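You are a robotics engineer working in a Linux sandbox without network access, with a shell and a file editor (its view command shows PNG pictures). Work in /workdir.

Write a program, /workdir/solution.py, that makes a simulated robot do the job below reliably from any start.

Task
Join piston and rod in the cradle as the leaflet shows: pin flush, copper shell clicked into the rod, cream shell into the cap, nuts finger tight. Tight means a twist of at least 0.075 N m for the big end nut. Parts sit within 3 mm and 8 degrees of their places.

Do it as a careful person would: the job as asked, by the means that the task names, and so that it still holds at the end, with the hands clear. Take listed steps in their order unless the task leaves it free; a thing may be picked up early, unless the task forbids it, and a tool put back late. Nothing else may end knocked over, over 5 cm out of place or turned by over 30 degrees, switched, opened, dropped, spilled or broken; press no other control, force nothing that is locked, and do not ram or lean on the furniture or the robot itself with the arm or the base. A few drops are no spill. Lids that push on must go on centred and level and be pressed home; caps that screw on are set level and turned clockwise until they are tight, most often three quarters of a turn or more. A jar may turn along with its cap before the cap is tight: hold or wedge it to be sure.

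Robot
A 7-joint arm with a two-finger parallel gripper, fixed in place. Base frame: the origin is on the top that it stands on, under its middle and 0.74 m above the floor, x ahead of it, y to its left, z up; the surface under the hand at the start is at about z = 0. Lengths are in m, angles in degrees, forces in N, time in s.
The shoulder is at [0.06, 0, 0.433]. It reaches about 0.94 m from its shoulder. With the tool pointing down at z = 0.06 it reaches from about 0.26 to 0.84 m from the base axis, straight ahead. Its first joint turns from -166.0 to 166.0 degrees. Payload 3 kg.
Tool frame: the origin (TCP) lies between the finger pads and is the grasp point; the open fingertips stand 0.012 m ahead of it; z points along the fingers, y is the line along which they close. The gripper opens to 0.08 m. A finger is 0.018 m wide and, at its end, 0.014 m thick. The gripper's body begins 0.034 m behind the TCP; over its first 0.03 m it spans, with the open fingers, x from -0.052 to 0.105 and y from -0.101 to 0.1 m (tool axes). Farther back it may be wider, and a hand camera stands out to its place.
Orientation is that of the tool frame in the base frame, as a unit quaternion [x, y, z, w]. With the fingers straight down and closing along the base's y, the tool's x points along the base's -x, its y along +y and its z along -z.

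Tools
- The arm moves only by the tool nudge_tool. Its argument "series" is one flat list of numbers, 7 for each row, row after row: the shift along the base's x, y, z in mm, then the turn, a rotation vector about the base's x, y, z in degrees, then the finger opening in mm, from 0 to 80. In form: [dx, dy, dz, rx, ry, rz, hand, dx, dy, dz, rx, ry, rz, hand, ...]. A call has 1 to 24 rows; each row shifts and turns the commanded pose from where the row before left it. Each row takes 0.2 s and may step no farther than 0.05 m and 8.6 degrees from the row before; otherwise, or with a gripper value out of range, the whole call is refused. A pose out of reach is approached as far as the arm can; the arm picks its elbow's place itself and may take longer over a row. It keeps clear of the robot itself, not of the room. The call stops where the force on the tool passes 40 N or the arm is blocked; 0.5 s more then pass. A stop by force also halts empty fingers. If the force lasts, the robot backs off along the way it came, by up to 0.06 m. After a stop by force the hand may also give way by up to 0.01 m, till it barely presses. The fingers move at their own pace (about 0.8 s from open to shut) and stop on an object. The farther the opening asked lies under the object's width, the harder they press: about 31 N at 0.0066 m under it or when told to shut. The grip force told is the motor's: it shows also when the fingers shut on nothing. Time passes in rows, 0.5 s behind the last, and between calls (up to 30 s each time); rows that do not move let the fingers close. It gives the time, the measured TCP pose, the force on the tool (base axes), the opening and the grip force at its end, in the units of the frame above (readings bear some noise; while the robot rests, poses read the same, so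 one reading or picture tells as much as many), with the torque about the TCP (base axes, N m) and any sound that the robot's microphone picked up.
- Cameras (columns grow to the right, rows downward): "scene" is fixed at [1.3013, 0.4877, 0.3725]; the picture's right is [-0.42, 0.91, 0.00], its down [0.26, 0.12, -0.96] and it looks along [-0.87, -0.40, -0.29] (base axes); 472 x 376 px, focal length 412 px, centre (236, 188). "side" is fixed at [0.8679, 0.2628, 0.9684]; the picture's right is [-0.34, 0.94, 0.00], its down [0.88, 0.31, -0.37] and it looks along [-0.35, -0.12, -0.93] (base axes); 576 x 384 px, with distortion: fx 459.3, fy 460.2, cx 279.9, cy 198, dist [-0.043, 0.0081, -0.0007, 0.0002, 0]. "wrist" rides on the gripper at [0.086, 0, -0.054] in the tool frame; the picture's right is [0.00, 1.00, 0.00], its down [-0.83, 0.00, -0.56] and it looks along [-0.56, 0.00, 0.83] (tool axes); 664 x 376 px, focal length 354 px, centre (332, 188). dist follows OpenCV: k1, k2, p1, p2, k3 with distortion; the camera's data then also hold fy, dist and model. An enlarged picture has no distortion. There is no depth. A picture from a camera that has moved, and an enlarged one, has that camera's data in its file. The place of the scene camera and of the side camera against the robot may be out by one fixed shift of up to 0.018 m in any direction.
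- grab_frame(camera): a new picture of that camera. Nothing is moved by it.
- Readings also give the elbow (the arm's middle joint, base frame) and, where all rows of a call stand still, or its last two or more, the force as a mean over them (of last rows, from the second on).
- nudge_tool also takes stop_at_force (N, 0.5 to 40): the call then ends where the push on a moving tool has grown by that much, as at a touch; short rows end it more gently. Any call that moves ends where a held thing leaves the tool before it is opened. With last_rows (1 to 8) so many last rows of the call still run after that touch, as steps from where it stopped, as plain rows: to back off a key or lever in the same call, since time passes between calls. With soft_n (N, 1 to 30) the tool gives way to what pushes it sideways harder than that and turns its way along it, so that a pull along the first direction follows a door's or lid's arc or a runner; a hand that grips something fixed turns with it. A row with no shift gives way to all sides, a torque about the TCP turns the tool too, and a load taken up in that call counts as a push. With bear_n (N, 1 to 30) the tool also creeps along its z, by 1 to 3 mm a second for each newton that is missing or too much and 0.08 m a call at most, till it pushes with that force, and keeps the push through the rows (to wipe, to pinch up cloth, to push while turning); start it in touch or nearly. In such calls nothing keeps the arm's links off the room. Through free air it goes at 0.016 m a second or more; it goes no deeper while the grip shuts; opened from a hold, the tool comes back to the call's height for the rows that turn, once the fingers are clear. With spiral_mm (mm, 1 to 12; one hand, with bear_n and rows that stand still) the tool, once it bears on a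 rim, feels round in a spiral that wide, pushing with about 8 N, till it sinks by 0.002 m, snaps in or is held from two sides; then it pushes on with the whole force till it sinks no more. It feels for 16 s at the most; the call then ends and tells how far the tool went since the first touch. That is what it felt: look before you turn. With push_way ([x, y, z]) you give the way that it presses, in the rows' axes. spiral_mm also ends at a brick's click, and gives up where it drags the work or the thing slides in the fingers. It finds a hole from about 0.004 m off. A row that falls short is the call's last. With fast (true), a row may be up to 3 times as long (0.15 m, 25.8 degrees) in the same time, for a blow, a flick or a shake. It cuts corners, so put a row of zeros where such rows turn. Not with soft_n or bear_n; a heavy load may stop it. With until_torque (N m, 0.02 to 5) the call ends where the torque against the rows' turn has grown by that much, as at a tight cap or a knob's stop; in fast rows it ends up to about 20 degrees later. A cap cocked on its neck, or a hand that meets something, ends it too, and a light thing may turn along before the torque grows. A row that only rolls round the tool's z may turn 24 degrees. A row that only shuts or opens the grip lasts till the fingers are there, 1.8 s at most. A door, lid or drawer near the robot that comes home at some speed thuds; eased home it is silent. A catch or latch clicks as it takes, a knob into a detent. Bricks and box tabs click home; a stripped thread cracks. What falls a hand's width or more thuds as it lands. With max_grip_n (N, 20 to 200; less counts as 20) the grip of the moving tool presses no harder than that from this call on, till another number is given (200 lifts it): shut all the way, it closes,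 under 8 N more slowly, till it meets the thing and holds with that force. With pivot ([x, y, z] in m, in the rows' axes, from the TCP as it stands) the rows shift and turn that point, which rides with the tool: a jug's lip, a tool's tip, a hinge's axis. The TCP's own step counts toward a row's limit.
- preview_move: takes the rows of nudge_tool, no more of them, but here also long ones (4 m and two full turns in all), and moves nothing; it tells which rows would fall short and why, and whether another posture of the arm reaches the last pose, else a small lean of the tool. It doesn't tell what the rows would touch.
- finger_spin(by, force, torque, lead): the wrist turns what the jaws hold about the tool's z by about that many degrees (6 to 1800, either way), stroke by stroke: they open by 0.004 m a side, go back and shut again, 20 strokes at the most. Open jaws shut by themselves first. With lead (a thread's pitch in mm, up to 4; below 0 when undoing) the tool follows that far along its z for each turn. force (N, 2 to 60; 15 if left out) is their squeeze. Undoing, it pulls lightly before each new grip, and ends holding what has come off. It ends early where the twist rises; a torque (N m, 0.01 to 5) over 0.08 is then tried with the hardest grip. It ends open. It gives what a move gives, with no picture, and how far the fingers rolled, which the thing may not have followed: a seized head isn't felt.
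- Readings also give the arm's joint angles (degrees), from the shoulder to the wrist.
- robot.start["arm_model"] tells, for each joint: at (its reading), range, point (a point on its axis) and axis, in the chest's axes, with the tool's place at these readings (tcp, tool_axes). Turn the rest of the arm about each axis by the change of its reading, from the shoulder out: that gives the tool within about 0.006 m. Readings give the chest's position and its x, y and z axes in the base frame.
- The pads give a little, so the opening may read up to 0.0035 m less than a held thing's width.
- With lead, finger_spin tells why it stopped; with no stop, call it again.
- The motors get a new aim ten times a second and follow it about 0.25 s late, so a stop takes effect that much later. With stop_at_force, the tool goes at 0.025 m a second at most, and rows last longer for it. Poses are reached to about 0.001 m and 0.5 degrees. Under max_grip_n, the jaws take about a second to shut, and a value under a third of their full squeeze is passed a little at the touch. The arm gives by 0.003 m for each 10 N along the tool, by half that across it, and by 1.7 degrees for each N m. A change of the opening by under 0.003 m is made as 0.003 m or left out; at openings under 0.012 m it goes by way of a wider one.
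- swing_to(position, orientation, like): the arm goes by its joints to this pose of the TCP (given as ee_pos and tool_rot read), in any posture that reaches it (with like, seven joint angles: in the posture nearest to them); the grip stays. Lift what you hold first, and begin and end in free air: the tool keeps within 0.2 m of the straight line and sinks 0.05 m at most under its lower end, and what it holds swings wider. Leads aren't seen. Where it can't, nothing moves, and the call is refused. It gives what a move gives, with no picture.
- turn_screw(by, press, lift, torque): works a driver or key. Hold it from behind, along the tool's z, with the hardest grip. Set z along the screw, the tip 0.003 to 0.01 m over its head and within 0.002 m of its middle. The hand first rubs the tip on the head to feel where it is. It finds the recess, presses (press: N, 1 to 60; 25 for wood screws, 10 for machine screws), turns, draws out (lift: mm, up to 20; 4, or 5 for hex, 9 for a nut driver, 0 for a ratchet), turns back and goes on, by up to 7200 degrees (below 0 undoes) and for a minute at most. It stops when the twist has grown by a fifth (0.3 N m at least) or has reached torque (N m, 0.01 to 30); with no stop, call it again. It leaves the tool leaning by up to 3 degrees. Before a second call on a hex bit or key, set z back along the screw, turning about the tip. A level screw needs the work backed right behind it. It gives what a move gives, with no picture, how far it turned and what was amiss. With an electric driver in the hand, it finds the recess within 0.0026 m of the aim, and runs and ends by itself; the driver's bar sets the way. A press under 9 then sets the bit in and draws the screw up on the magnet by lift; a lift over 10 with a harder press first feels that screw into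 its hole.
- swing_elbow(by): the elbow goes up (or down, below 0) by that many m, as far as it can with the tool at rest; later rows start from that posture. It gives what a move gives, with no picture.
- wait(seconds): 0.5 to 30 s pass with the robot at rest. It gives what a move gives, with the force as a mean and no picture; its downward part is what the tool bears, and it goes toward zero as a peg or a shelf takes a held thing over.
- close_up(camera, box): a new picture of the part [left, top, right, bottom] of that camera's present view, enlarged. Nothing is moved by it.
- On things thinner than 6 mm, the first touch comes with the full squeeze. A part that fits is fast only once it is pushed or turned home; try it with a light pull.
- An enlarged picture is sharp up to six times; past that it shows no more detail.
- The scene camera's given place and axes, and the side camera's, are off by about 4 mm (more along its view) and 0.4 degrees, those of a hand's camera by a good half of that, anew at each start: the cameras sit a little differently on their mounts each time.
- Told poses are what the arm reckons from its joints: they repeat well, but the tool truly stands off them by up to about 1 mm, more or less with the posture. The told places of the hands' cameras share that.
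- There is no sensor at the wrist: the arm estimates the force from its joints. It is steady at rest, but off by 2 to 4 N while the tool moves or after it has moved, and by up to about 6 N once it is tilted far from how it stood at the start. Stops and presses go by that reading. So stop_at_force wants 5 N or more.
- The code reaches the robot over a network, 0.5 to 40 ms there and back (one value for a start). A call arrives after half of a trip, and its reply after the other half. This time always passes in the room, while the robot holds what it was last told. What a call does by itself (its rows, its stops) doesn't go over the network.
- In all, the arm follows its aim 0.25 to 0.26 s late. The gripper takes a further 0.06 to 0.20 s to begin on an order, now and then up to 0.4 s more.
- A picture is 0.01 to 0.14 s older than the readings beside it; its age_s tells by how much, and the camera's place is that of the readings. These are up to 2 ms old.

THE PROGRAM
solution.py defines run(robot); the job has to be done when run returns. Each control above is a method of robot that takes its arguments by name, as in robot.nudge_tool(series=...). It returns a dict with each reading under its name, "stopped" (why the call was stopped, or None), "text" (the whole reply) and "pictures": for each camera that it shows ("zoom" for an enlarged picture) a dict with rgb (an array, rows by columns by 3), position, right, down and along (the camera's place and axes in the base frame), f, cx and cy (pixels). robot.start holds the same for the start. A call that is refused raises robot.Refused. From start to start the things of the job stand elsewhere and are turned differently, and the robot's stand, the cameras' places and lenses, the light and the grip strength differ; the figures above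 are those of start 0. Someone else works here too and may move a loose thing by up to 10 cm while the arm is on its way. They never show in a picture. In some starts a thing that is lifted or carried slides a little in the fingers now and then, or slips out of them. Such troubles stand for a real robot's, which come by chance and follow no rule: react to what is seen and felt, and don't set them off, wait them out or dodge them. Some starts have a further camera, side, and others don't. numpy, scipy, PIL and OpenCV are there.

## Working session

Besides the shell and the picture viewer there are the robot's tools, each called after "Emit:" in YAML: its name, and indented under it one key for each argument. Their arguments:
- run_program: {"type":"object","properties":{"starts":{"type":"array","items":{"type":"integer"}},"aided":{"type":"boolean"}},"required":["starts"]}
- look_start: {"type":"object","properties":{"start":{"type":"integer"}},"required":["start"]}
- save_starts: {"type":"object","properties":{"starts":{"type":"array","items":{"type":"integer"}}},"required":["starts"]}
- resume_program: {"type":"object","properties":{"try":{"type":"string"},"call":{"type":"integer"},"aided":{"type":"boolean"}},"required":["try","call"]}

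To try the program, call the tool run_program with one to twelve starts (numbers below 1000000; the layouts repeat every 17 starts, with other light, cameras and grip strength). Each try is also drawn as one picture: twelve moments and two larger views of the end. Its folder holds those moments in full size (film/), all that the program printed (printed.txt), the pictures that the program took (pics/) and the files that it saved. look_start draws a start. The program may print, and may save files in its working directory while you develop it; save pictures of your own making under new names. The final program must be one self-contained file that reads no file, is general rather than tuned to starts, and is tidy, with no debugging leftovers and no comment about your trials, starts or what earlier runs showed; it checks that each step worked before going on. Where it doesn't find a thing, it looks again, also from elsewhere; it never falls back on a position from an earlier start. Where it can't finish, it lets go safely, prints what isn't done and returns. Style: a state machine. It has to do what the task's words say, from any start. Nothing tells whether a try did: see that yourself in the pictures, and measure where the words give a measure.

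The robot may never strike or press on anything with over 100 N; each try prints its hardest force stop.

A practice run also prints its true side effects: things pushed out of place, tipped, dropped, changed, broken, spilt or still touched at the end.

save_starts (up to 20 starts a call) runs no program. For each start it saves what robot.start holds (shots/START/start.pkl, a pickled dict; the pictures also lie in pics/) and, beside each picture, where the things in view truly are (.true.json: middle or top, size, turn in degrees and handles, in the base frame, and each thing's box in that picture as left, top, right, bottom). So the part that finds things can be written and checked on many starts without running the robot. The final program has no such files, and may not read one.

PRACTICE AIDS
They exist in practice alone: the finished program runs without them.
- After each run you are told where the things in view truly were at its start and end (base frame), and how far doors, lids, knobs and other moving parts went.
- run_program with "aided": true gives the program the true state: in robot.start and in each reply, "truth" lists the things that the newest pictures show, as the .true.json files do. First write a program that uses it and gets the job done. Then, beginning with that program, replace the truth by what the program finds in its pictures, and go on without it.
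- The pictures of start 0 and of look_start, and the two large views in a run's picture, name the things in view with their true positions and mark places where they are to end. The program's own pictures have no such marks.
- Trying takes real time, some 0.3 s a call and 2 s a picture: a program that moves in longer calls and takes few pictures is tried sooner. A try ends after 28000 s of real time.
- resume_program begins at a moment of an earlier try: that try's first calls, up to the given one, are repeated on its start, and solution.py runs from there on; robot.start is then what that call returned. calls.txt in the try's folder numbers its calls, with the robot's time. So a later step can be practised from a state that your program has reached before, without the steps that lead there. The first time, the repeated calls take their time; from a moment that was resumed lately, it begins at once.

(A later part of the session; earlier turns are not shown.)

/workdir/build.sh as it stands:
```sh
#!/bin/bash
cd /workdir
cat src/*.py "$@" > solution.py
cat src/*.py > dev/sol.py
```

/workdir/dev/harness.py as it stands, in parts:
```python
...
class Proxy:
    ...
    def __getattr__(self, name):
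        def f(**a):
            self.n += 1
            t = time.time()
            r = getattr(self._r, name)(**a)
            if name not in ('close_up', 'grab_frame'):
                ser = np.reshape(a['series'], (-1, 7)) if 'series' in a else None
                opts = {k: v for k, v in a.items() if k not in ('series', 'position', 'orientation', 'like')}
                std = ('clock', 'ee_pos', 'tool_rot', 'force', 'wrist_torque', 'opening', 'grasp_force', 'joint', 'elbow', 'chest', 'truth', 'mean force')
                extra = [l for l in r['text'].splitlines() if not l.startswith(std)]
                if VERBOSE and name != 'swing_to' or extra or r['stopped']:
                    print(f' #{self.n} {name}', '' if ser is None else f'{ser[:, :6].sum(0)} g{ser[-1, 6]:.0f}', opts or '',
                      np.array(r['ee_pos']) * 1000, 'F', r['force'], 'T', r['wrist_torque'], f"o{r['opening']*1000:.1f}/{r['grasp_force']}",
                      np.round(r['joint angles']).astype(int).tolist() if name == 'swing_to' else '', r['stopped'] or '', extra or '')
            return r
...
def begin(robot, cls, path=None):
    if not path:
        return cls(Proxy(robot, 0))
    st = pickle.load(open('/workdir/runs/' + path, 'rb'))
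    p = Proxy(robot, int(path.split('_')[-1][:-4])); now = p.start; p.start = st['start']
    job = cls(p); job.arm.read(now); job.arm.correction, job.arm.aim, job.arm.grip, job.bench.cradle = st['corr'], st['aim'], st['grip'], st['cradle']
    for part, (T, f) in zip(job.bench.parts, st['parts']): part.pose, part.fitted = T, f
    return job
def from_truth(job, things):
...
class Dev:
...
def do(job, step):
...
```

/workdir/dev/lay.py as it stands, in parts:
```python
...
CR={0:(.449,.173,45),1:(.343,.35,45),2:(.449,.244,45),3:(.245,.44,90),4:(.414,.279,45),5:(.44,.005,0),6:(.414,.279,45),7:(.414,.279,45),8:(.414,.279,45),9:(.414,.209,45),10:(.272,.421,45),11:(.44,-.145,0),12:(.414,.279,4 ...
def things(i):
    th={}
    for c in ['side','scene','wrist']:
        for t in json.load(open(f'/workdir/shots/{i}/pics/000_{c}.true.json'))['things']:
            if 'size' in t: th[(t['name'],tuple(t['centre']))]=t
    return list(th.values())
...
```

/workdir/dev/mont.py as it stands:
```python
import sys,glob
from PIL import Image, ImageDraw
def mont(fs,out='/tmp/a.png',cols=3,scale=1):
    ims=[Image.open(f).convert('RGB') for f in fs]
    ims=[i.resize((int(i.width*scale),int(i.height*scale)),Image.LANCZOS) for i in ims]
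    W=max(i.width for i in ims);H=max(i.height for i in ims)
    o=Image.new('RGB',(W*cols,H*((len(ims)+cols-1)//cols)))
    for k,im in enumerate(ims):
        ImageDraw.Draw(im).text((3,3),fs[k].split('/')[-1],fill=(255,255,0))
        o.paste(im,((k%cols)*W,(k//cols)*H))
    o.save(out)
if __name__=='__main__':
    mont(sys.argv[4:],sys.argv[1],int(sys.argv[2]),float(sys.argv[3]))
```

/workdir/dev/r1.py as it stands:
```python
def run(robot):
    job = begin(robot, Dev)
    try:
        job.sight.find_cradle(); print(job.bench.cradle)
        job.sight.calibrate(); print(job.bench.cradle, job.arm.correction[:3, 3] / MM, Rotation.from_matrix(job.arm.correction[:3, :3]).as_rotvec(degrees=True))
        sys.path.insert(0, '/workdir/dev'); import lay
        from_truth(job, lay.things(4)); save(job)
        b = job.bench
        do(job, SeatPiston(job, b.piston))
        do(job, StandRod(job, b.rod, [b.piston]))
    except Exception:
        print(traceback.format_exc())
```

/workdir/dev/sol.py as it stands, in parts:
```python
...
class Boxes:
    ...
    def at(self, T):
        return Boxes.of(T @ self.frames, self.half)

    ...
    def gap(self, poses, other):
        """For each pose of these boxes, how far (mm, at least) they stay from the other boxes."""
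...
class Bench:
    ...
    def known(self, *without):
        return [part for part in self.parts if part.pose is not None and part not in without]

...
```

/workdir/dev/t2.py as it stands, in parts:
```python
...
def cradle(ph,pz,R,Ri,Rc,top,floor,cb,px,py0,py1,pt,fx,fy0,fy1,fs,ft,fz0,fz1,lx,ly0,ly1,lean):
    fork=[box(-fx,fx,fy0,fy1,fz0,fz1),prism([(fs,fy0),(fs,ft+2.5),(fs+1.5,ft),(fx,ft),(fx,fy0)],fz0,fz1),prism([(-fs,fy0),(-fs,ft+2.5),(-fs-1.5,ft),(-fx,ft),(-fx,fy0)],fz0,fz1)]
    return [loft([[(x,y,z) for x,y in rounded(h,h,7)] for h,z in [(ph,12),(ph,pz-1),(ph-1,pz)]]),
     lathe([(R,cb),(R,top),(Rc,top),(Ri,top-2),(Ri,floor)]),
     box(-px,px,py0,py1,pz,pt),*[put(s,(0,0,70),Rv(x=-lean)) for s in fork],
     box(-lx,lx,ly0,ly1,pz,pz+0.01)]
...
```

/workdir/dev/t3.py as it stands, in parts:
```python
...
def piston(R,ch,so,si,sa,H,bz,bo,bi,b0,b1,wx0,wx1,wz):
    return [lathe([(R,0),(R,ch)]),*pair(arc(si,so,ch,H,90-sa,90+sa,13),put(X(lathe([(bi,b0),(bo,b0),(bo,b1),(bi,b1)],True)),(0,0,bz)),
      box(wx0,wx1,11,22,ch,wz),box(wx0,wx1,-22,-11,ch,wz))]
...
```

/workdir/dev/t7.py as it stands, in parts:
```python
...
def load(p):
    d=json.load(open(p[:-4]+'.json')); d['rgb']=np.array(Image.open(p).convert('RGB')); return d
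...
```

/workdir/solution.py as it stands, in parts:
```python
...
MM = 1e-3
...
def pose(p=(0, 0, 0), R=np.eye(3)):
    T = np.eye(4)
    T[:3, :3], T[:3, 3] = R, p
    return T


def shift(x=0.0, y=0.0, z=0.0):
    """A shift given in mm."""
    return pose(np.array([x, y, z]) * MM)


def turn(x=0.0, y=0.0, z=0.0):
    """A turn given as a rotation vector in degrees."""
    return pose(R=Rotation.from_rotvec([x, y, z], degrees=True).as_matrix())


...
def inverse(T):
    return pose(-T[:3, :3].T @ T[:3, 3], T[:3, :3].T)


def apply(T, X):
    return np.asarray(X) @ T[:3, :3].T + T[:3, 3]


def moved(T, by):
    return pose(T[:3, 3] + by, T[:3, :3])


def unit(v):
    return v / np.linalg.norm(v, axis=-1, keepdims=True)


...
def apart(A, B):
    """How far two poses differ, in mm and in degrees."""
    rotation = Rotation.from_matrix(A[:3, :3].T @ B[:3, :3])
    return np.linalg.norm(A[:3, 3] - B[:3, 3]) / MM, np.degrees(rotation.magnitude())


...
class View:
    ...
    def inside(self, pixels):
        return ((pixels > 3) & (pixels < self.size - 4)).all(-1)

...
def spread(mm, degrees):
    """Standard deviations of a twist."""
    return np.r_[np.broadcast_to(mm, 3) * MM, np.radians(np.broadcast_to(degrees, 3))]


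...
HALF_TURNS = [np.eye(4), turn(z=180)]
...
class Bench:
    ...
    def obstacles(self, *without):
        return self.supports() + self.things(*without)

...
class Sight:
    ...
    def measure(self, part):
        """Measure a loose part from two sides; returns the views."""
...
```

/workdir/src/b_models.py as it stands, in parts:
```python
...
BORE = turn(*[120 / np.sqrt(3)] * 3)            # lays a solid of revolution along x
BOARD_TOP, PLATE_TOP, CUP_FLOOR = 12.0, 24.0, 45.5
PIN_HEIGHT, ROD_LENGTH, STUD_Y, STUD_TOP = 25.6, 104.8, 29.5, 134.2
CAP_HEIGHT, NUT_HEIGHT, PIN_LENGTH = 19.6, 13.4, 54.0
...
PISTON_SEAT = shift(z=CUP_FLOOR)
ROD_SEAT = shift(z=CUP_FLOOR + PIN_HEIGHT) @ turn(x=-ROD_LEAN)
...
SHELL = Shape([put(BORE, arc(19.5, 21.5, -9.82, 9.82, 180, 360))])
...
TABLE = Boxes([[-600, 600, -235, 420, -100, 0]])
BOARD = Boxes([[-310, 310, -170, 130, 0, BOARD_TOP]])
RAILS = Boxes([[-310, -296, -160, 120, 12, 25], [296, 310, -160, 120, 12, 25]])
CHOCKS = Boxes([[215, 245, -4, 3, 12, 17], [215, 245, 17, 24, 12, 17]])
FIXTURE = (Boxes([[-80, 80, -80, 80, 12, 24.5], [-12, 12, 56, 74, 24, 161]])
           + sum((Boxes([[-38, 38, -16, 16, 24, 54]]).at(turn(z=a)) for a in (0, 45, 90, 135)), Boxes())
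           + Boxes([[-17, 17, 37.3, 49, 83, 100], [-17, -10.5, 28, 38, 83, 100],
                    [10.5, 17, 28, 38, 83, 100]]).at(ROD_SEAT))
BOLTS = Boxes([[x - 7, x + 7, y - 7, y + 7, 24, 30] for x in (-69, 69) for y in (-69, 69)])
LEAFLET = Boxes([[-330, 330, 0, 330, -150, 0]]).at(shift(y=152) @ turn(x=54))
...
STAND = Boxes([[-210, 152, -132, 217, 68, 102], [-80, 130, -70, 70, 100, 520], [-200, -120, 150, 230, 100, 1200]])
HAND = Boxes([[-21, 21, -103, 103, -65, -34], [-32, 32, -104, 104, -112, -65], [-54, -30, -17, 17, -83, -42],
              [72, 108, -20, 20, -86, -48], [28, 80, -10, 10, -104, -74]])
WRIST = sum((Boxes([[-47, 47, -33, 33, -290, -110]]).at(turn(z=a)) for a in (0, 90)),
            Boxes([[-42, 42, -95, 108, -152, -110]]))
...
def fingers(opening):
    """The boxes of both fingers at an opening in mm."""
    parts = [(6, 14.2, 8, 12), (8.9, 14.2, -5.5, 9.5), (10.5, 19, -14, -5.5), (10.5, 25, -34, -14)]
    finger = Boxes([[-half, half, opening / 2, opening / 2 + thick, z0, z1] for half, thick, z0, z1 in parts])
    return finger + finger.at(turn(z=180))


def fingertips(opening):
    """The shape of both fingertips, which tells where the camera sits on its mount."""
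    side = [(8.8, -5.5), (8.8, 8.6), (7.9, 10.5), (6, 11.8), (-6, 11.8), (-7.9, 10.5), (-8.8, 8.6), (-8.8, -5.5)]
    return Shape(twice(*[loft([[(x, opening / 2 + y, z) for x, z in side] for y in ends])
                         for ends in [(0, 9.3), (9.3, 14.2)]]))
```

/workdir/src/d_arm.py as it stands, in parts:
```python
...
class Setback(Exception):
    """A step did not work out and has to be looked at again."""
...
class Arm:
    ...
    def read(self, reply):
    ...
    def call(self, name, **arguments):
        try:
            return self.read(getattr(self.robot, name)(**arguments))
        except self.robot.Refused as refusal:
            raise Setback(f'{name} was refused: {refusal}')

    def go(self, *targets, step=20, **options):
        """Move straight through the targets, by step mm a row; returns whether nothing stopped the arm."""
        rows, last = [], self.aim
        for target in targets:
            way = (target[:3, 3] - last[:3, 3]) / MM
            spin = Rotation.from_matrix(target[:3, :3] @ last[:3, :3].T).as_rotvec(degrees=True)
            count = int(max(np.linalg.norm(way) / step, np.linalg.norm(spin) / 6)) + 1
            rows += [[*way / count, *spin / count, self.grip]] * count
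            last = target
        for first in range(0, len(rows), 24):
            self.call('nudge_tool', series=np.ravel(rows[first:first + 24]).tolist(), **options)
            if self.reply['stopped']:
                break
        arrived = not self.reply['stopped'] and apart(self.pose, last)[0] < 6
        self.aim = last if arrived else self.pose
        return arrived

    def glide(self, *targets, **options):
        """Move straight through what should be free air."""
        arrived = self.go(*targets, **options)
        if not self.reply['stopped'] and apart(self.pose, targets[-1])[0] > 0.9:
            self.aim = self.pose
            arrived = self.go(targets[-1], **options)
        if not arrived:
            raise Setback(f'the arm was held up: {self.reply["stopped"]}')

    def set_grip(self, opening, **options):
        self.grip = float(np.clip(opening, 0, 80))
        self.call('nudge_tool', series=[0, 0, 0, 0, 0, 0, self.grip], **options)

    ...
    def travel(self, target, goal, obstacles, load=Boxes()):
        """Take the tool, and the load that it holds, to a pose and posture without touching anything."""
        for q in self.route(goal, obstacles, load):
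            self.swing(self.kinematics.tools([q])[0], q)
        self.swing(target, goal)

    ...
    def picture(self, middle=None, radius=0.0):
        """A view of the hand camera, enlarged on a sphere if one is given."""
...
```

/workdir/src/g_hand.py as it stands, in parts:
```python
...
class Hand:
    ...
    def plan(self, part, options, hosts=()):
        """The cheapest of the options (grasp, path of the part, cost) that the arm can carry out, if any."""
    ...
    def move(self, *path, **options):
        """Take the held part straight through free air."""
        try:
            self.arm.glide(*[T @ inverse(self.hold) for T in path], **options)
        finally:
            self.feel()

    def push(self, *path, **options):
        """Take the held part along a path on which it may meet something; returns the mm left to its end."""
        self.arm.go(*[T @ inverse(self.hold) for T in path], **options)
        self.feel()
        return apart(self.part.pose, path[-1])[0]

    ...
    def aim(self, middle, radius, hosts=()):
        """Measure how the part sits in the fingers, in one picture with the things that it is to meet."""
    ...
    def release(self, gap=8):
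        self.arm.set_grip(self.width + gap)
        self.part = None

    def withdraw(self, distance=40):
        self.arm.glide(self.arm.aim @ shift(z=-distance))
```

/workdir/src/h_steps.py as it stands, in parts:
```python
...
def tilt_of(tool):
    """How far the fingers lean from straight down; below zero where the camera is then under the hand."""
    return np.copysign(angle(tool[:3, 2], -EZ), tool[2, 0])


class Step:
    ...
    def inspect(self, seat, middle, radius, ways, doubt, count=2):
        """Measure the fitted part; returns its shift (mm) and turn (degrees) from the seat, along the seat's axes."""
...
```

```bash
cd /workdir; cat runs/011*/printed.txt | cut -c1-260; ls runs/011*
```

```text
 #1 nudge_tool [ 0.   0.  60.7  0.   0.   0. ] g80  [475.4  24.1 380.8] F [-0.3, 0.1, -0.6] T [-0.1, -0.02, 0.1] o80.1/0.0   
 #2 nudge_tool [ 0.6   0.   -0.8   0.11  0.11  0.11] g80  [476.4  24.7 379.4] F [-0.5, -0.8, 0.3] T [-0.03, 0.06, 0.09] o80.1/0.0   
[[ 0.71 -0.71  0.    0.42]
 [ 0.71  0.71  0.    0.28]
 [ 0.    0.    1.    0.  ]
 [ 0.    0.    0.    1.  ]]
 #19 nudge_tool [0. 0. 0. 0. 0. 0.] g30  [407.6 290.4 192.7] F [-0.7, -0.1, 0.4] T [-0.18, -0.01, 0.01] o29.9/0.0   
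 #21 nudge_tool [0. 0. 0. 0. 0. 0.] g80  [407.6 290.4 192.7] F [-0.8, 0.0, 0.3] T [-0.21, -0.01, 0.01] o80.1/0.1   
[[ 0.71 -0.71  0.    0.41]
 [ 0.71  0.71  0.    0.28]
 [-0.    0.    1.    0.  ]
 [ 0.    0.    0.    1.  ]] [-0.86 -2.2   3.13] [0.11 0.02 0.01]
== saved 21 t 28.7 real 21 cpu 3
  fit piston [25] 0.85 moved [-0.06 -0.02  0.06] [ 0.32 -0.27  0.04] sway [ 0.    0.   -0.01]
  fit piston [25, 28] 0.79 moved [-0.45 -0.25  0.38] [-0.49  0.16 -0.05] sway [ 0.13  0.26 -0.09]
plan 0.3 (np.float64(-27.999999999999996), np.float64(-28.00163062333211), array([  30.,   23.,   -5.,  160.,   77.,   29., -187.]), array([  31.,   30.,   -3.,  133.,   51.,   38., -152.]))
  fit piston [25, 28, 33] 0.78 moved [-0.08 -0.01 -0.17] [-0.13  0.04 -0.02] sway [-0.08 -0.14  0.03]
 #34 nudge_tool [0. 0. 0. 0. 0. 0.] g64  [276.6 118.7  80.5] F [-0.5, 0.4, 0.2] T [0.01, -0.16, -0.13] o64.0/0.0   
 #35 nudge_tool [ -4.39   4.46 -12.38   0.     0.     0.  ] g64  [272.3 122.7  68.2] F [-0.7, 0.4, 1.2] T [-0.02, -0.25, -0.15] o64.0/0.0   
 #36 nudge_tool [ -9.29   9.3  -24.72   0.     0.     0.  ] g64 {'stop_at_force': 9} [262.8 132.8  42.9] F [-0.7, 0.1, 1.0] T [0.02, -0.23, -0.08] o64.0/0.1   
 #37 nudge_tool [0. 0. 0. 0. 0. 0.] g0  [263.  132.7  42.9] F [0.3, -0.5, 1.6] T [0.03, -0.23, -0.11] o53.9/38.4   
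 #38 nudge_tool [ 3.6  -3.66 39.98 -0.03 -0.15 -0.11] g0  [267.6 128.3  83.5] F [-1.2, 0.7, -3.0] T [0.0, -0.26, -0.23] o53.9/38.2   
 #42 nudge_tool [-25.12  25.09 -17.61  -0.03  -0.15  -0.11] g0  [414.3 277.8  88.8] F [-0.3, 0.8, -1.0] T [-0.14, -0.17, -0.11] o53.9/38.1   
  fit piston [43] 0.62 moved [-0.1   0.82  0.11] [ 1.27  0.01 -0.03] sway [ 0.16  0.05 -0.01]
 #44 nudge_tool [ 0.55 -0.41 -2.04 -0.89 -0.91  0.03] g0  [414.9 277.3  87.6] F [-1.0, 0.5, -1.5] T [-0.2, -0.16, -0.01] o53.9/37.6   
 #45 nudge_tool [ -0.  -0. -12.   0.   0.   0.] g0 {'stop_at_force': 6} [415.1 277.8  77.2] F [-1.3, -0.3, 1.3] T [0.06, -0.21, -0.15] o53.9/38.2  stopped in row 1: the force on the tool changed by as much as was asked; the commanded pose now lies on the row's
left 1.9004455897094394
 #46 nudge_tool [0. 0. 0. 0. 0. 0.] g62  [415.1 277.7  77.2] F [-1.0, 0.6, 1.6] T [0.01, -0.21, -0.2] o62.0/0.0   
 #47 nudge_tool [ 12.78 -12.82  35.67   0.     0.     0.  ] g62  [427.7 264.6 113.4] F [0.1, 0.5, -0.6] T [0.0, -0.13, -0.1] o62.0/0.0   
  fit piston [49, 52] 0.80 moved [-0.19 -0.3   0.63] [-0.04 -0.01 -0.13] sway [-0.02 -0.1   0.07]
piston [-0.18 -0.31  0.63] [-0.04 -0.01 -0.13]
== saved 52 t 70.5 real 67 cpu 7
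  fit rod [56] 0.83 moved [-0.38 -0.04  0.08] [ 0.08  0.07 -0.02] sway [-0.01 -0.   -0.03]
  fit rod [56, 59] 0.83 moved [-0.23  0.1  -0.12] [-0.08 -0.16 -0.28] sway [ 0.09 -0.01 -0.02]
plan 0.2 (np.float64(-9.99999999999994), np.float64(80.07788789024167), array([ -23.,   31.,   23.,  154.,  -77.,   19., -150.]), array([ 39.,  60.,  -0.,  75.,  -6., 125.,  -7.]))
  fit rod [56, 59, 62] 0.79 moved [-0.08 -0.35 -0.2 ] [-0.01 -0.07 -0.32] sway [-0.17  0.79 -0.15]
 #63 nudge_tool [0. 0. 0. 0. 0. 0.] g36  [347.8  73.6  68.9] F [0.3, -0.8, 0.0] T [0.13, -0.08, 0.01] o36.1/0.1   
 #64 nudge_tool [ -0.76  -2.54 -13.85   0.     0.     0.  ] g36  [346.7  71.   54.6] F [0.3, 0.9, 1.8] T [-0.17, -0.07, 0.07] o36.1/0.1   
 #65 nudge_tool [ -3.44  -3.44 -27.57   0.     0.     0.  ] g36 {'stop_at_force': 9} [344.   67.7  27.3] F [0.2, -0.2, -0.8] T [-0.19, 0.14, -0.13] o36.1/0.1   
 #66 nudge_tool [0. 0. 0. 0. 0. 0.] g0  [343.9  67.7  27.3] F [-1.1, -0.8, 4.5] T [-0.28, -0.06, -0.16] o26.0/37.9   
 #67 nudge_tool [ 1.67  1.5  41.65  0.27  0.05 -0.03] g0  [345.   68.8  68.8] F [-0.3, 0.0, -3.7] T [-0.06, -0.07, 0.06] o26.0/37.9   
 #73 nudge_tool [ -8.62   8.4  -20.84  -0.12   0.08   0.23] g0  [418.7 280.7 162. ] F [-3.1, 1.2, -3.1] T [0.13, -0.5, 0.37] o26.0/37.5   
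  fit rod [74] 0.64 moved [ 0.32 -0.14 -0.07] [ 0.12  0.13 -0.06] sway [ 0.18 -0.12 -0.  ]
 #75 nudge_tool [ 0.32  0.13 -1.95 -0.    0.18  0.07] g0  [418.8 280.4 160.6] F [-2.4, 0.8, -2.7] T [0.13, -0.57, 0.28] o26.0/38.0   
 #76 nudge_tool [ -0.  -0. -27.   0.  -0.   0.] g0 {'stop_at_force': 6} [418.4 280.2 133. ] F [-1.7, 1.4, -2.8] T [0.14, -0.37, 0.11] o26.0/37.7   
left 0.5843814043858364
 #77 nudge_tool [-6.99  7.01 -0.27 -6.58 -6.57  0.  ] g0 {'stop_at_force': 8} [411.8 287.1 133.4] F [-2.2, 1.4, -4.2] T [0.05, -0.46, 0.23] o26.0/38.1   
left 0.5385572482748942
 #78 nudge_tool [0. 0. 0. 0. 0. 0.] g34  [411.8 287.1 133.5] F [-2.1, 1.0, -0.1] T [0.09, -0.45, 0.17] o34.1/0.0   
 #79 nudge_tool [27.25 28.51  6.69  0.    0.    0.  ] g34  [438.8 316.3 139.9] F [-3.4, 2.3, 0.9] T [0.12, -0.46, 0.42] o34.1/0.1   
  fit rod [82, 87] 0.73 moved [-0.22  0.08 -0.58] [ 0.23  0.26 -0.23] sway [ 0.63 -0.24 -0.27]
rod [-0.5   0.32 -0.58] [ 0.23  0.26 -0.23]
== saved 87 t 119.4 real 114 cpu 11
calls.txt
film
film.png
ov_0025.png
ov_0028.png
ov_0033.png
ov_0043.png
ov_0049.png
ov_0052.png
ov_0056.png
ov_0059.png
ov_0062.png
ov_0074.png
ov_0082.png
ov_0087.png
pics
printed.txt
solution.py
state_21.pkl
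state_52.pkl
state_87.pkl
```

```bash
cd /workdir; python3 dev/mont.py /tmp/m.png 3 0.9 runs/011*/ov_*.png; grep '#45' runs/011*/printed.txt
```

```text
 #45 nudge_tool [ -0.  -0. -12.   0.   0.   0.] g0 {'stop_at_force': 6} [415.1 277.8  77.2] F [-1.3, -0.3, 1.3] T [0.06, -0.21, -0.15] o53.9/38.2  stopped in row 1: the force on the tool changed by as much as was asked; the commanded pose now lies on the row's line, as far along as the tool got ["stopped in row 1: the force on the tool changed by as much as was asked; the commanded pose now lies on the row's line, as far along as the tool got"]
```

View /tmp/m.png

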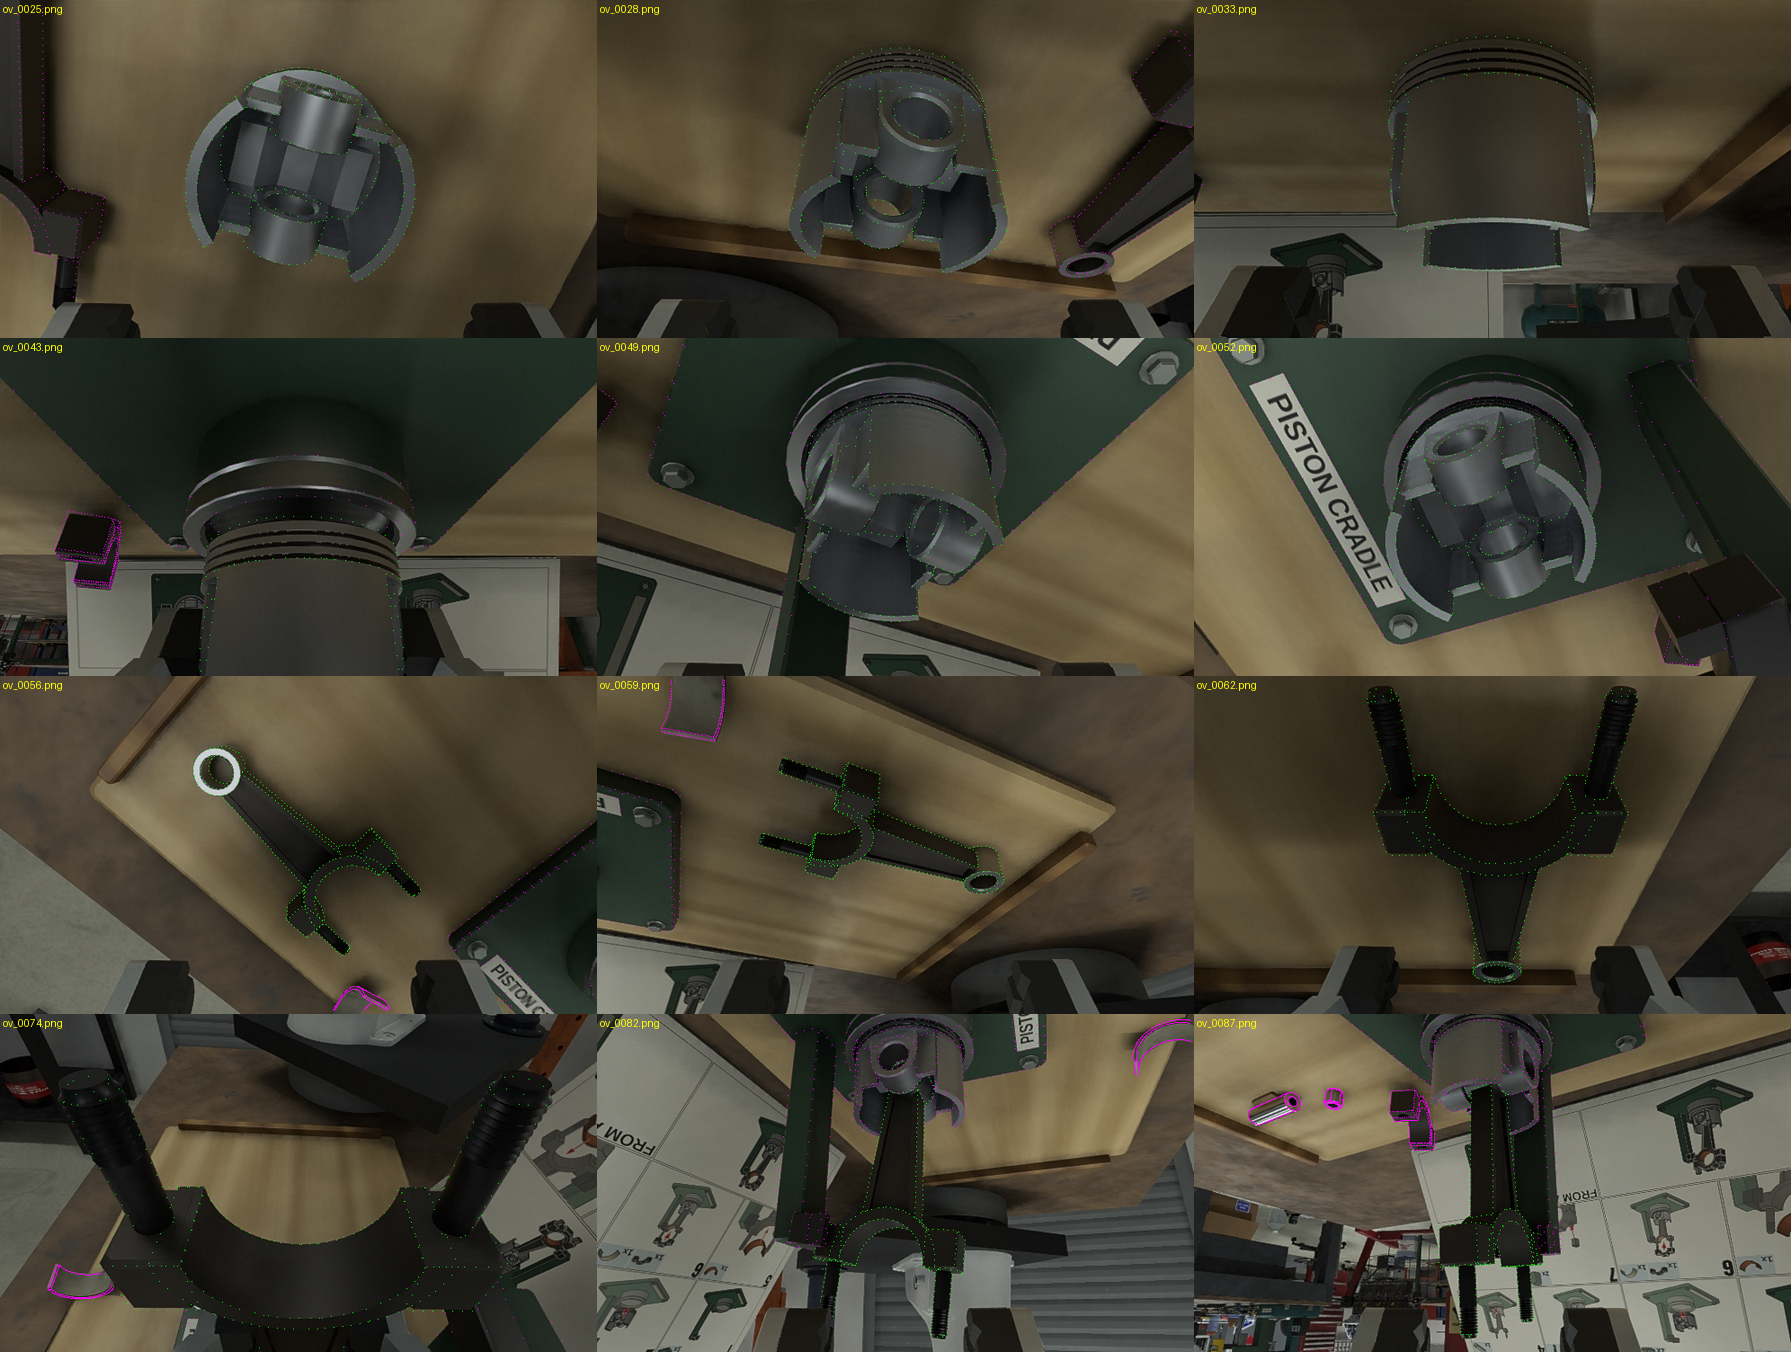

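```bash
cd /workdir
python3 - <<'E'
s=open('src/b_models.py').read()
s=s.replace("12.0, 24.0, 45.5","12.0, 24.0, 45.8")
open('src/b_models.py','w').write(s)
s=open('src/d_arm.py').read()
a=s.index("        rows, last = [], self.aim"); b=s.index("    def glide(")
s=s[:a]+'''        rows, corners = [], [self.aim, *targets]
        for last, target in zip(corners, targets):
            way = (target[:3, 3] - last[:3, 3]) / MM
            spin = Rotation.from_matrix(target[:3, :3] @ last[:3, :3].T).as_rotvec(degrees=True)
            count = int(max(np.linalg.norm(way) / step, np.linalg.norm(spin) / 6)) + 1
            rows += [[*way / count, *spin / count, self.grip]] * count
        for first in range(0, len(rows), 24):
            self.call('nudge_tool', series=np.ravel(rows[first:first + 24]).tolist(), **options)
            if self.reply['stopped']:
                break
        arrived = not self.reply['stopped'] and apart(self.pose, targets[-1])[0] < 6
        self.aim = targets[-1] if arrived else self.pose
        if len(targets) == 1 and 'line' in (self.reply['stopped'] or ''):
            along = unit(way + 1e-9)
            self.aim = moved(corners[0], along * (along @ (self.pose - corners[0])[:3, 3]))
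        return arrived

'''+s[b:]
open('src/d_arm.py','w').write(s)
s=open('src/g_hand.py').read()
s+='''
    def reach(self, paths, costs, opening, touched):
        """Bring the empty fingers to the beginning of the cheapest of some paths of the tool; returns that path."""
        more, postures = self.costs(paths, [opening] * len(paths), touched)
        best = np.argmin(more + costs + 0.1 * np.abs(postures - self.arm.q).sum(1))
        if not np.isfinite(more[best]):
            raise Setback(f'the fingers cannot get at the {touched[0].name}')
        self.arm.set_grip(opening)
        self.arm.travel(paths[best][0], postures[best], self.bench.obstacles())
        return paths[best]
'''
open('src/g_hand.py','w').write(s)
s=open('dev/harness.py').read()
s=s.replace("if not l.startswith(std)]","if not l.startswith(std) and l != r['stopped']]").replace("r['stopped'] or '', extra","(r['stopped'] or '').replace('the force on the tool changed by as much as was asked; the commanded pose now lies on the row', 'FORCE')[:200], extra")
open('dev/harness.py','w').write(s)
E
cat >> src/h_steps.py <<'E'


class InsertPin(Step):
    approach = shift(x=-75, z=15), shift(x=-58), shift(x=-27)

    def seats(self):
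        return [self.bench.piston.pose @ shift(z=PIN_HEIGHT) @ twin for twin in HALF_TURNS]

    def suits(self, tool):
        if tool[0, 3] < 0 < tool[0, 2] and -34 < tilt_of(tool) < -14:
            return abs(tilt_of(tool) + 20) / 10 + 4 * abs(tool[2, 1])

    def fit(self, plan):
        hand, (_, hover, inside) = self.hand, plan.path
        along = unit(inside[:3, 3] - hover[:3, 3])
        hand.move(hover)
        hand.aim(hover[:3, 3], 0.03, self.hosts)
        hand.move(moved(hover, along * 2 * MM))
        print('left', hand.push(inside, stop_at_force=6))
        hand.release()
        hand.withdraw()
        self.push_home(max(self.seats(), key=lambda seat: seat[:3, 0] @ along))

    def push_home(self, seat):
        """Push with shut fingertips until they meet the piston's boss, which leaves the pin flush with it."""
        arm, paths, costs = self.arm, [], []
        for tilt, roll in product(range(36, 81, 4), (0, 180)):
            tool = turn(y=180 - tilt) @ turn(z=roll)
            tips = apply(tool, fingertips(0).corners)
            nose = tips[tips[:, 0].argmax()] * [1, 0, 1]
            paths.append([seat @ shift(x=-PIN_LENGTH / 2 - back) @ pose(-nose) @ tool for back in (50, 0)])
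            costs.append(abs(tilt - 64) / 20)
        start, home = self.hand.reach(paths, costs, 0, [self.part, *self.hosts])
        along = seat[:3, 0]
        arm.glide(moved(home, -along * 32 * MM))
        arm.go(moved(home, along * 1 * MM), stop_at_force=6)
        print('pin left', (home - arm.pose)[:3, 3] @ along / MM)
        arm.glide(start)

    def check(self):
        seat = self.seats()[0]
        ways = list(product((140, 190), (30, 45, 135, 150), (20, 35)))
        off, turned = self.inspect(seat, seat[:3, 3], 0.045, ways, spread([3, 0.1, 0.1], 0.1))
        print('pin', off, turned)


class ClickShell(Step):
    approach = shift(z=45), shift(z=26), shift(z=2.5)

    def __init__(self, job, part, host, seat):
        super().__init__(job, part, [host])
        self.host, self.seat = host, seat

    def seats(self):
        return [self.host.pose @ self.seat]

    def suits(self, tool):
        return 0

    def fit(self, plan):
        arm, hand, (_, hover, above) = self.arm, self.hand, plan.path
        hand.move(hover)
        hand.aim(apply(hover, [0, 0, -0.02]), 0.04, self.hosts)
        hand.move(hover @ shift(z=-6))
        print('left', hand.push(above, stop_at_force=5))
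        hand.release(4)
        seat = above @ shift(z=-2.5)
        view = arm.picture(apply(seat, SHELL.middle), 0.035)
        self.sight.fit(self.part, [view], spread(1.5, 3), hosts=self.hosts)
        print('lies', (inverse(seat) @ self.part.pose)[:3, 3] / MM)
        tool = seat @ plan.grasp.tool
        arm.glide(tool @ shift(z=-14))
        arm.set_grip(0)
        arm.sounds = ''
        arm.go(tool @ shift(z=4), stop_at_force=5)
        print('touch', (inverse(tool) @ arm.pose)[:3, 3] / MM)
        for k in range(8):
            arm.go(arm.aim @ shift(z=1.2))
            print('press', (inverse(tool) @ arm.pose)[:3, 3] / MM, arm.force, arm.sounds)
            if arm.sounds:
                break
        arm.glide(tool @ shift(z=-45))
        arm.set_grip(60)

    def check(self):
        seat = self.seats()[0]
        ways = list(product((140, 190), range(0, 360, 20), (40, 55)))
        off, turned = self.inspect(seat, apply(seat, SHELL.middle), 0.04, ways, spread(1.5, [5, 1, 1]))
        print('shell', off, turned)
E
cat > dev/r2.py <<'E'
def run(robot):
    job = begin(robot, Dev, '011_start4/state_87.pkl')
    try:
        b = job.bench
        do(job, InsertPin(job, b.pin, [b.piston, b.rod]))
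        do(job, ClickShell(job, b.copper, b.rod, shift(z=ROD_LENGTH)))
        job.sight.measure(b.cap)
        do(job, ClickShell(job, b.cream, b.cap, turn(y=180)))
    except Exception:
        print(traceback.format_exc())
E
./build.sh dev/harness.py dev/r2.py; cat > dev/t14.py <<'E'
import sys; sys.path.insert(0,'/workdir')
from solution import *
import lay
for i in range(17):
    class R: start=pickle.load(open(f'/workdir/shots/{i}/start.pkl','rb')); Refused=Exception
    job=Dev(R); b=job.bench; x,y,a=lay.CR[i]; b.cradle=pose([x,y,0])@turn(z=a); from_truth(job,lay.things(i))
    b.piston.pose=b.cradle@PISTON_SEAT; b.rod.pose=b.cradle@ROD_SEAT
    for step in (InsertPin(job, b.pin, [b.piston, b.rod]),ClickShell(job, b.copper, b.rod, shift(z=ROD_LENGTH)),ClickShell(job, b.cream, b.cap, turn(y=180))):
        t=time.time(); plan=step.plan()
        print(i,step.part.name,round(time.time()-t,1), plan and (round(tilt_of(step.part.pose @ plan.grasp.tool)), round(tilt_of(plan.path[-1] @ plan.grasp.tool)), np.degrees(plan.pick_posture).round(), np.degrees(plan.place_posture).round()))
        step.part.pose=step.seats()[0]
E
cd dev; python3 t14.py
```

```text
0 pin 0.2 (-20, -20, array([ 59.,  51., -22., 110.,  90.,  16., -84.]), array([   7.,   43.,   22.,  113.,  -28.,   50., -176.]))
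0 copper shell 0.0 None
0 cream shell 0.1 None
1 pin 0.2 (-16, -16, array([  46.,   75.,    7.,   50.,   -6.,   72., -174.]), array([  36.,   42.,   14.,  111.,  -12.,   45., -168.]))
1 copper shell 0.0 None
1 cream shell 0.0 None
2 pin 0.2 (-20, -20, array([ 63.,  55., -21., 104.,  78.,  15., -67.]), array([  16.,   46.,   20.,  105.,  -23.,   53., -175.]))
2 copper shell 0.2 (0, 7, array([ 40.,  47.,   1., 108.,  -2.,  25.,  11.]), array([ 30.,   9.,   5., 146., -19.,  24., -84.]))
2 cream shell 0.2 (0, 0, array([  30.,   47.,   -9.,  110.,   16.,   24., -117.]), array([  -6.,   39.,   19.,  128.,  -40.,   19., -131.]))
3 pin 0.2 (-20, -20, array([ 96.,  54., -18., 102.,  74.,  16., -73.]), array([  51.,   49.,   23.,  101.,  -30.,   56., -179.]))
3 copper shell 0.0 None
3 cream shell 0.2 (0, 0, array([ 62.,  54.,   3.,  94.,  -4.,  32., -51.]), array([57., 57., -0., 87.,  0., 36., 18.]))
4 pin 0.2 (-20, -20, array([ 69.,  55., -23., 104.,  80.,  14., -63.]), array([  23.,   45.,   18.,  107.,  -19.,   52., -173.]))
4 copper shell 0.2 (0, 7, array([ 38.,  46.,  -9., 111.,  16.,  24., -11.]), array([ 36.,   9.,   4., 147., -18.,  25., -78.]))
4 cream shell 0.2 None
5 pin 0.3 (-20, -20, array([  -8.,   62.,   12.,   76.,  -12.,   64., -173.]), array([ -17.,   37.,   16.,  123.,  -15.,   43., -169.]))
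5 copper shell 0.0 None
5 cream shell 0.0 None
6 pin 0.2 (-20, -20, array([ 69.,  55., -23., 104.,  80.,  14., -63.]), array([  23.,   45.,   18.,  107.,  -19.,   52., -173.]))
6 copper shell 0.2 (0, 7, array([  25.,   58.,   -1.,   86.,    1.,   35., -103.]), array([ 36.,   9.,   4., 147., -18.,  25., -78.]))
6 cream shell 0.0 None
7 pin 0.2 (-20, -20, array([ 69.,  55., -23., 104.,  80.,  14., -63.]), array([  23.,   45.,   18.,  107.,  -19.,   52., -173.]))
7 copper shell 0.1 None
7 cream shell 0.1 (0, 0, array([ 82.,  51., -31., 112.,  50.,  31.,  88.]), array([ -9.,  38.,  23., 133., -53.,  18., -18.]))
8 pin 0.2 (-20, -20, array([ 69.,  55., -23., 104.,  80.,  14., -63.]), array([  23.,   45.,   18.,  107.,  -19.,   52., -173.]))
8 copper shell 0.1 None
8 cream shell 0.2 (0, 0, array([ 37.,  47.,  -7., 108.,  12.,  25., -40.]), array([ 45.,  41., -21., 128.,  47.,  19.,   7.]))
9 pin 0.2 (-20, -20, array([ 67.,  51., -24., 111.,  93.,  15., -81.]), array([  14.,   41.,   20.,  116.,  -24.,   48., -174.]))
9 copper shell 0.2 (0, 7, array([  19.,   48.,   -2.,  110.,    4.,   23., -115.]), array([ 26.,   3.,   6., 155., -20.,  21., -84.]))
9 cream shell 0.1 None
10 pin 0.2 (-16, -16, array([  55.,   82.,    3.,   36.,   -0.,   78., -169.]), array([  49.,   44.,   10.,  107.,   -5.,   45., -163.]))
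10 copper shell 0.2 (0, 7, array([  41.,   65.,   -0.,   74.,    0.,   42., -117.]), array([ 64.,  12.,   2., 140., -14.,  31., -57.]))
10 cream shell 0.1 (0, 0, array([ 64.,  47.,  -9., 109.,  16.,  25.,  14.]), array([ 64.,  48.,   0., 105.,  -0.,  28.,  21.]))
11 pin 0.2 (-20, -20, array([ -23.,   65.,   18.,   70.,  -22.,   67., -180.]), array([ -38.,   40.,   22.,  118.,  -28.,   48., -175.]))
11 copper shell 0.2 (0, 7, array([-21.,  43.,   3., 118.,  -6.,  19.,   2.]), array([-27.,   2.,   7., 157., -21.,  20., -90.]))
11 cream shell 0.2 (0, 0, array([-30.,  55.,  -2.,  94.,   4.,  31., -80.]), array([ 11.,  40., -18., 124.,  35.,  20., -69.]))
12 pin 0.2 (-20, -20, array([ 69.,  55., -23., 104.,  80.,  14., -63.]), array([  23.,   45.,   18.,  107.,  -19.,   52., -173.]))
12 copper shell 0.2 (0, 7, array([ -17.,   40.,   25.,  135.,  -63.,   18., -145.]), array([ 36.,   8.,   4., 147., -18.,  25., -78.]))
12 cream shell 0.2 (0, 0, array([  28.,   45.,   -4.,  114.,    8.,   22., -116.]), array([ 45.,  40., -25., 135.,  64.,  17., -84.]))
13 pin 0.2 (-20, -20, array([ 81.,  56., -13.,  96.,  61.,  18., -72.]), array([  74.,   32.,  -18.,  137.,  106.,   20., -134.]))
13 copper shell 0.0 None
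13 cream shell 0.1 None
14 pin 0.2 (-20, -20, array([ 75.,  56., -24., 105.,  79.,  13., -57.]), array([  30.,   44.,   15.,  107.,  -15.,   51., -171.]))
14 copper shell 0.0 None
14 cream shell 0.1 None
15 pin 0.2 (-20, -20, array([  48.,   67.,    8.,   65.,   -5.,   68., -170.]), array([  42.,   39.,   12.,  117.,   -7.,   45., -166.]))
15 copper shell 0.1 (0, 7, array([ 43.,  69.,   0.,  64.,  -0.,  46., -37.]), array([ 58.,   5.,   3., 152., -16.,  26., -59.]))
15 cream shell 0.1 None
16 pin 0.2 (-20, -20, array([  38.,   65.,   12.,   69.,  -12.,   67., -174.]), array([  28.,   39.,   16.,  119.,  -16.,   45., -170.]))
16 copper shell 0.0 None
16 cream shell 0.2 (0, 0, array([ 53.,  44., -14., 118.,  28.,  21.,  22.]), array([ 55.,  40., -20., 127.,  42.,  20.,  52.]))
```

```bash
cd /workdir; cat >> dev/harness.py <<'E'
def why(job, tools, opening, touched, without=()):
    b = job.bench
    obs = dict(table=TABLE.at(b.cradle), board=BOARD.at(b.cradle), stand=STAND, **{n: B.at(b.cradle) for n, B in dict(rails=RAILS, chocks=CHOCKS, fixture=FIXTURE, bolts=BOLTS, leaflet=LEAFLET).items()}, **{p.name: p.shape.boxes.at(p.pose) for p in b.known(*without)})
    for T in tools:
        out = [(bn, n, round(float(g), 1)) for bn, body in dict(hand=HAND, wrist=WRIST, fingers=fingers(opening)).items() for n, B in obs.items()
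               if (g := body.gap(T, B)[0]) < 2.5 and not (bn == 'fingers' and (n in [p.name for p in touched] or n in ('table', 'board') and g > -1.5))]
        print('   ', out, job.arm.kinematics.postures(T, b.obstacles(*without))[1])
E
./build.sh dev/harness.py dev/r2.py; cd dev; python3 - <<'E'
s=open('t14.py').read()
s=s.replace("        print(i,step","""        if not plan:
            print(i,step.part.name); why(job,[step.part.pose@g.tool for g in step.part.grasps],29.6,[step.part]); why(job,[step.seats()[0]@shift(z=2.5)@g.tool for g in step.part.grasps],29.6,step.hosts,[step.part])
        if 0: print(i,step""")
open('t15.py','w').write(s)
E
python3 t15.py
```

```text
0 copper shell
    [('hand', 'leaflet', -6.0)] [0.26]
    [('hand', 'leaflet', -6.0)] [0.64]
    [] [0.32]
    [] [0.53]
0 cream shell
    [] [inf]
    [] [inf]
    [] [0.39]
    [] [0.39]
1 copper shell
    [('fingers', 'board', -9.3)] [0.5]
    [('fingers', 'board', -9.3)] [0.24]
    [] [0.19]
    [] [0.68]
1 cream shell
    [('hand', 'piston', -3.7), ('wrist', 'rod', -2.1)] [inf]
    [('hand', 'piston', -3.6)] [inf]
    [] [0.17]
    [] [0.34]
3 copper shell
    [('hand', 'leaflet', -4.1)] [inf]
    [('hand', 'leaflet', -4.1)] [inf]
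    [] [0.23]
    [] [0.36]
4 cream shell
    [] [0.44]
    [] [0.81]
    [] [inf]
    [] [inf]
5 copper shell
    [('fingers', 'board', -7.7)] [0.52]
    [('fingers', 'board', -7.7)] [0.53]
    [] [0.39]
    [] [1.25]
5 cream shell
    [('fingers', 'board', -5.8)] [0.28]
    [('fingers', 'board', -5.8)] [0.28]
    [] [0.38]
    [] [0.83]
6 cream shell
    [('fingers', 'board', -9.3)] [1.13]
    [('fingers', 'board', -9.3)] [0.37]
    [] [0.56]
    [] [0.56]
7 copper shell
    [] [inf]
    [('hand', 'piston', -3.6), ('hand', 'pin', -3.8)] [inf]
    [] [0.22]
    [] [0.53]
8 copper shell
    [] [inf]
    [] [inf]
    [] [0.22]
    [] [0.53]
9 cream shell
    [('hand', 'piston', -4.6), ('hand', 'pin', -5.1)] [inf]
    [] [inf]
    [] [0.31]
    [] [0.31]
13 copper shell
    [('hand', 'piston', -15.5), ('hand', 'rod', -3.5), ('hand', 'pin', -11.0), ('wrist', 'rod', -9.4), ('fingers', 'fixture', 0.7)] [0.65]
    [('hand', 'piston', -15.5), ('hand', 'rod', -3.5), ('hand', 'pin', -11.0), ('fingers', 'fixture', 0.7)] [0.42]
    [] [0.2]
    [] [0.25]
13 cream shell
    [] [inf]
    [] [inf]
    [] [0.17]
    [] [1.8]
14 copper shell
    [('fingers', 'board', -9.3)] [0.45]
    [('fingers', 'board', -9.3)] [0.44]
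    [] [0.21]
    [] [0.6]
14 cream shell
    [('hand', 'piston', -3.4)] [0.67]
    [] [0.46]
    [] [inf]
    [] [inf]
15 cream shell
    [] [0.36]
    [] [0.38]
    [] [inf]
    [('hand', 'piston', -1.2)] [inf]
16 copper shell
    [('fingers', 'cap', -3.2)] [0.39]
    [('fingers', 'cap', -3.2)] [1.98]
    [] [0.32]
    [] [0.88]
```

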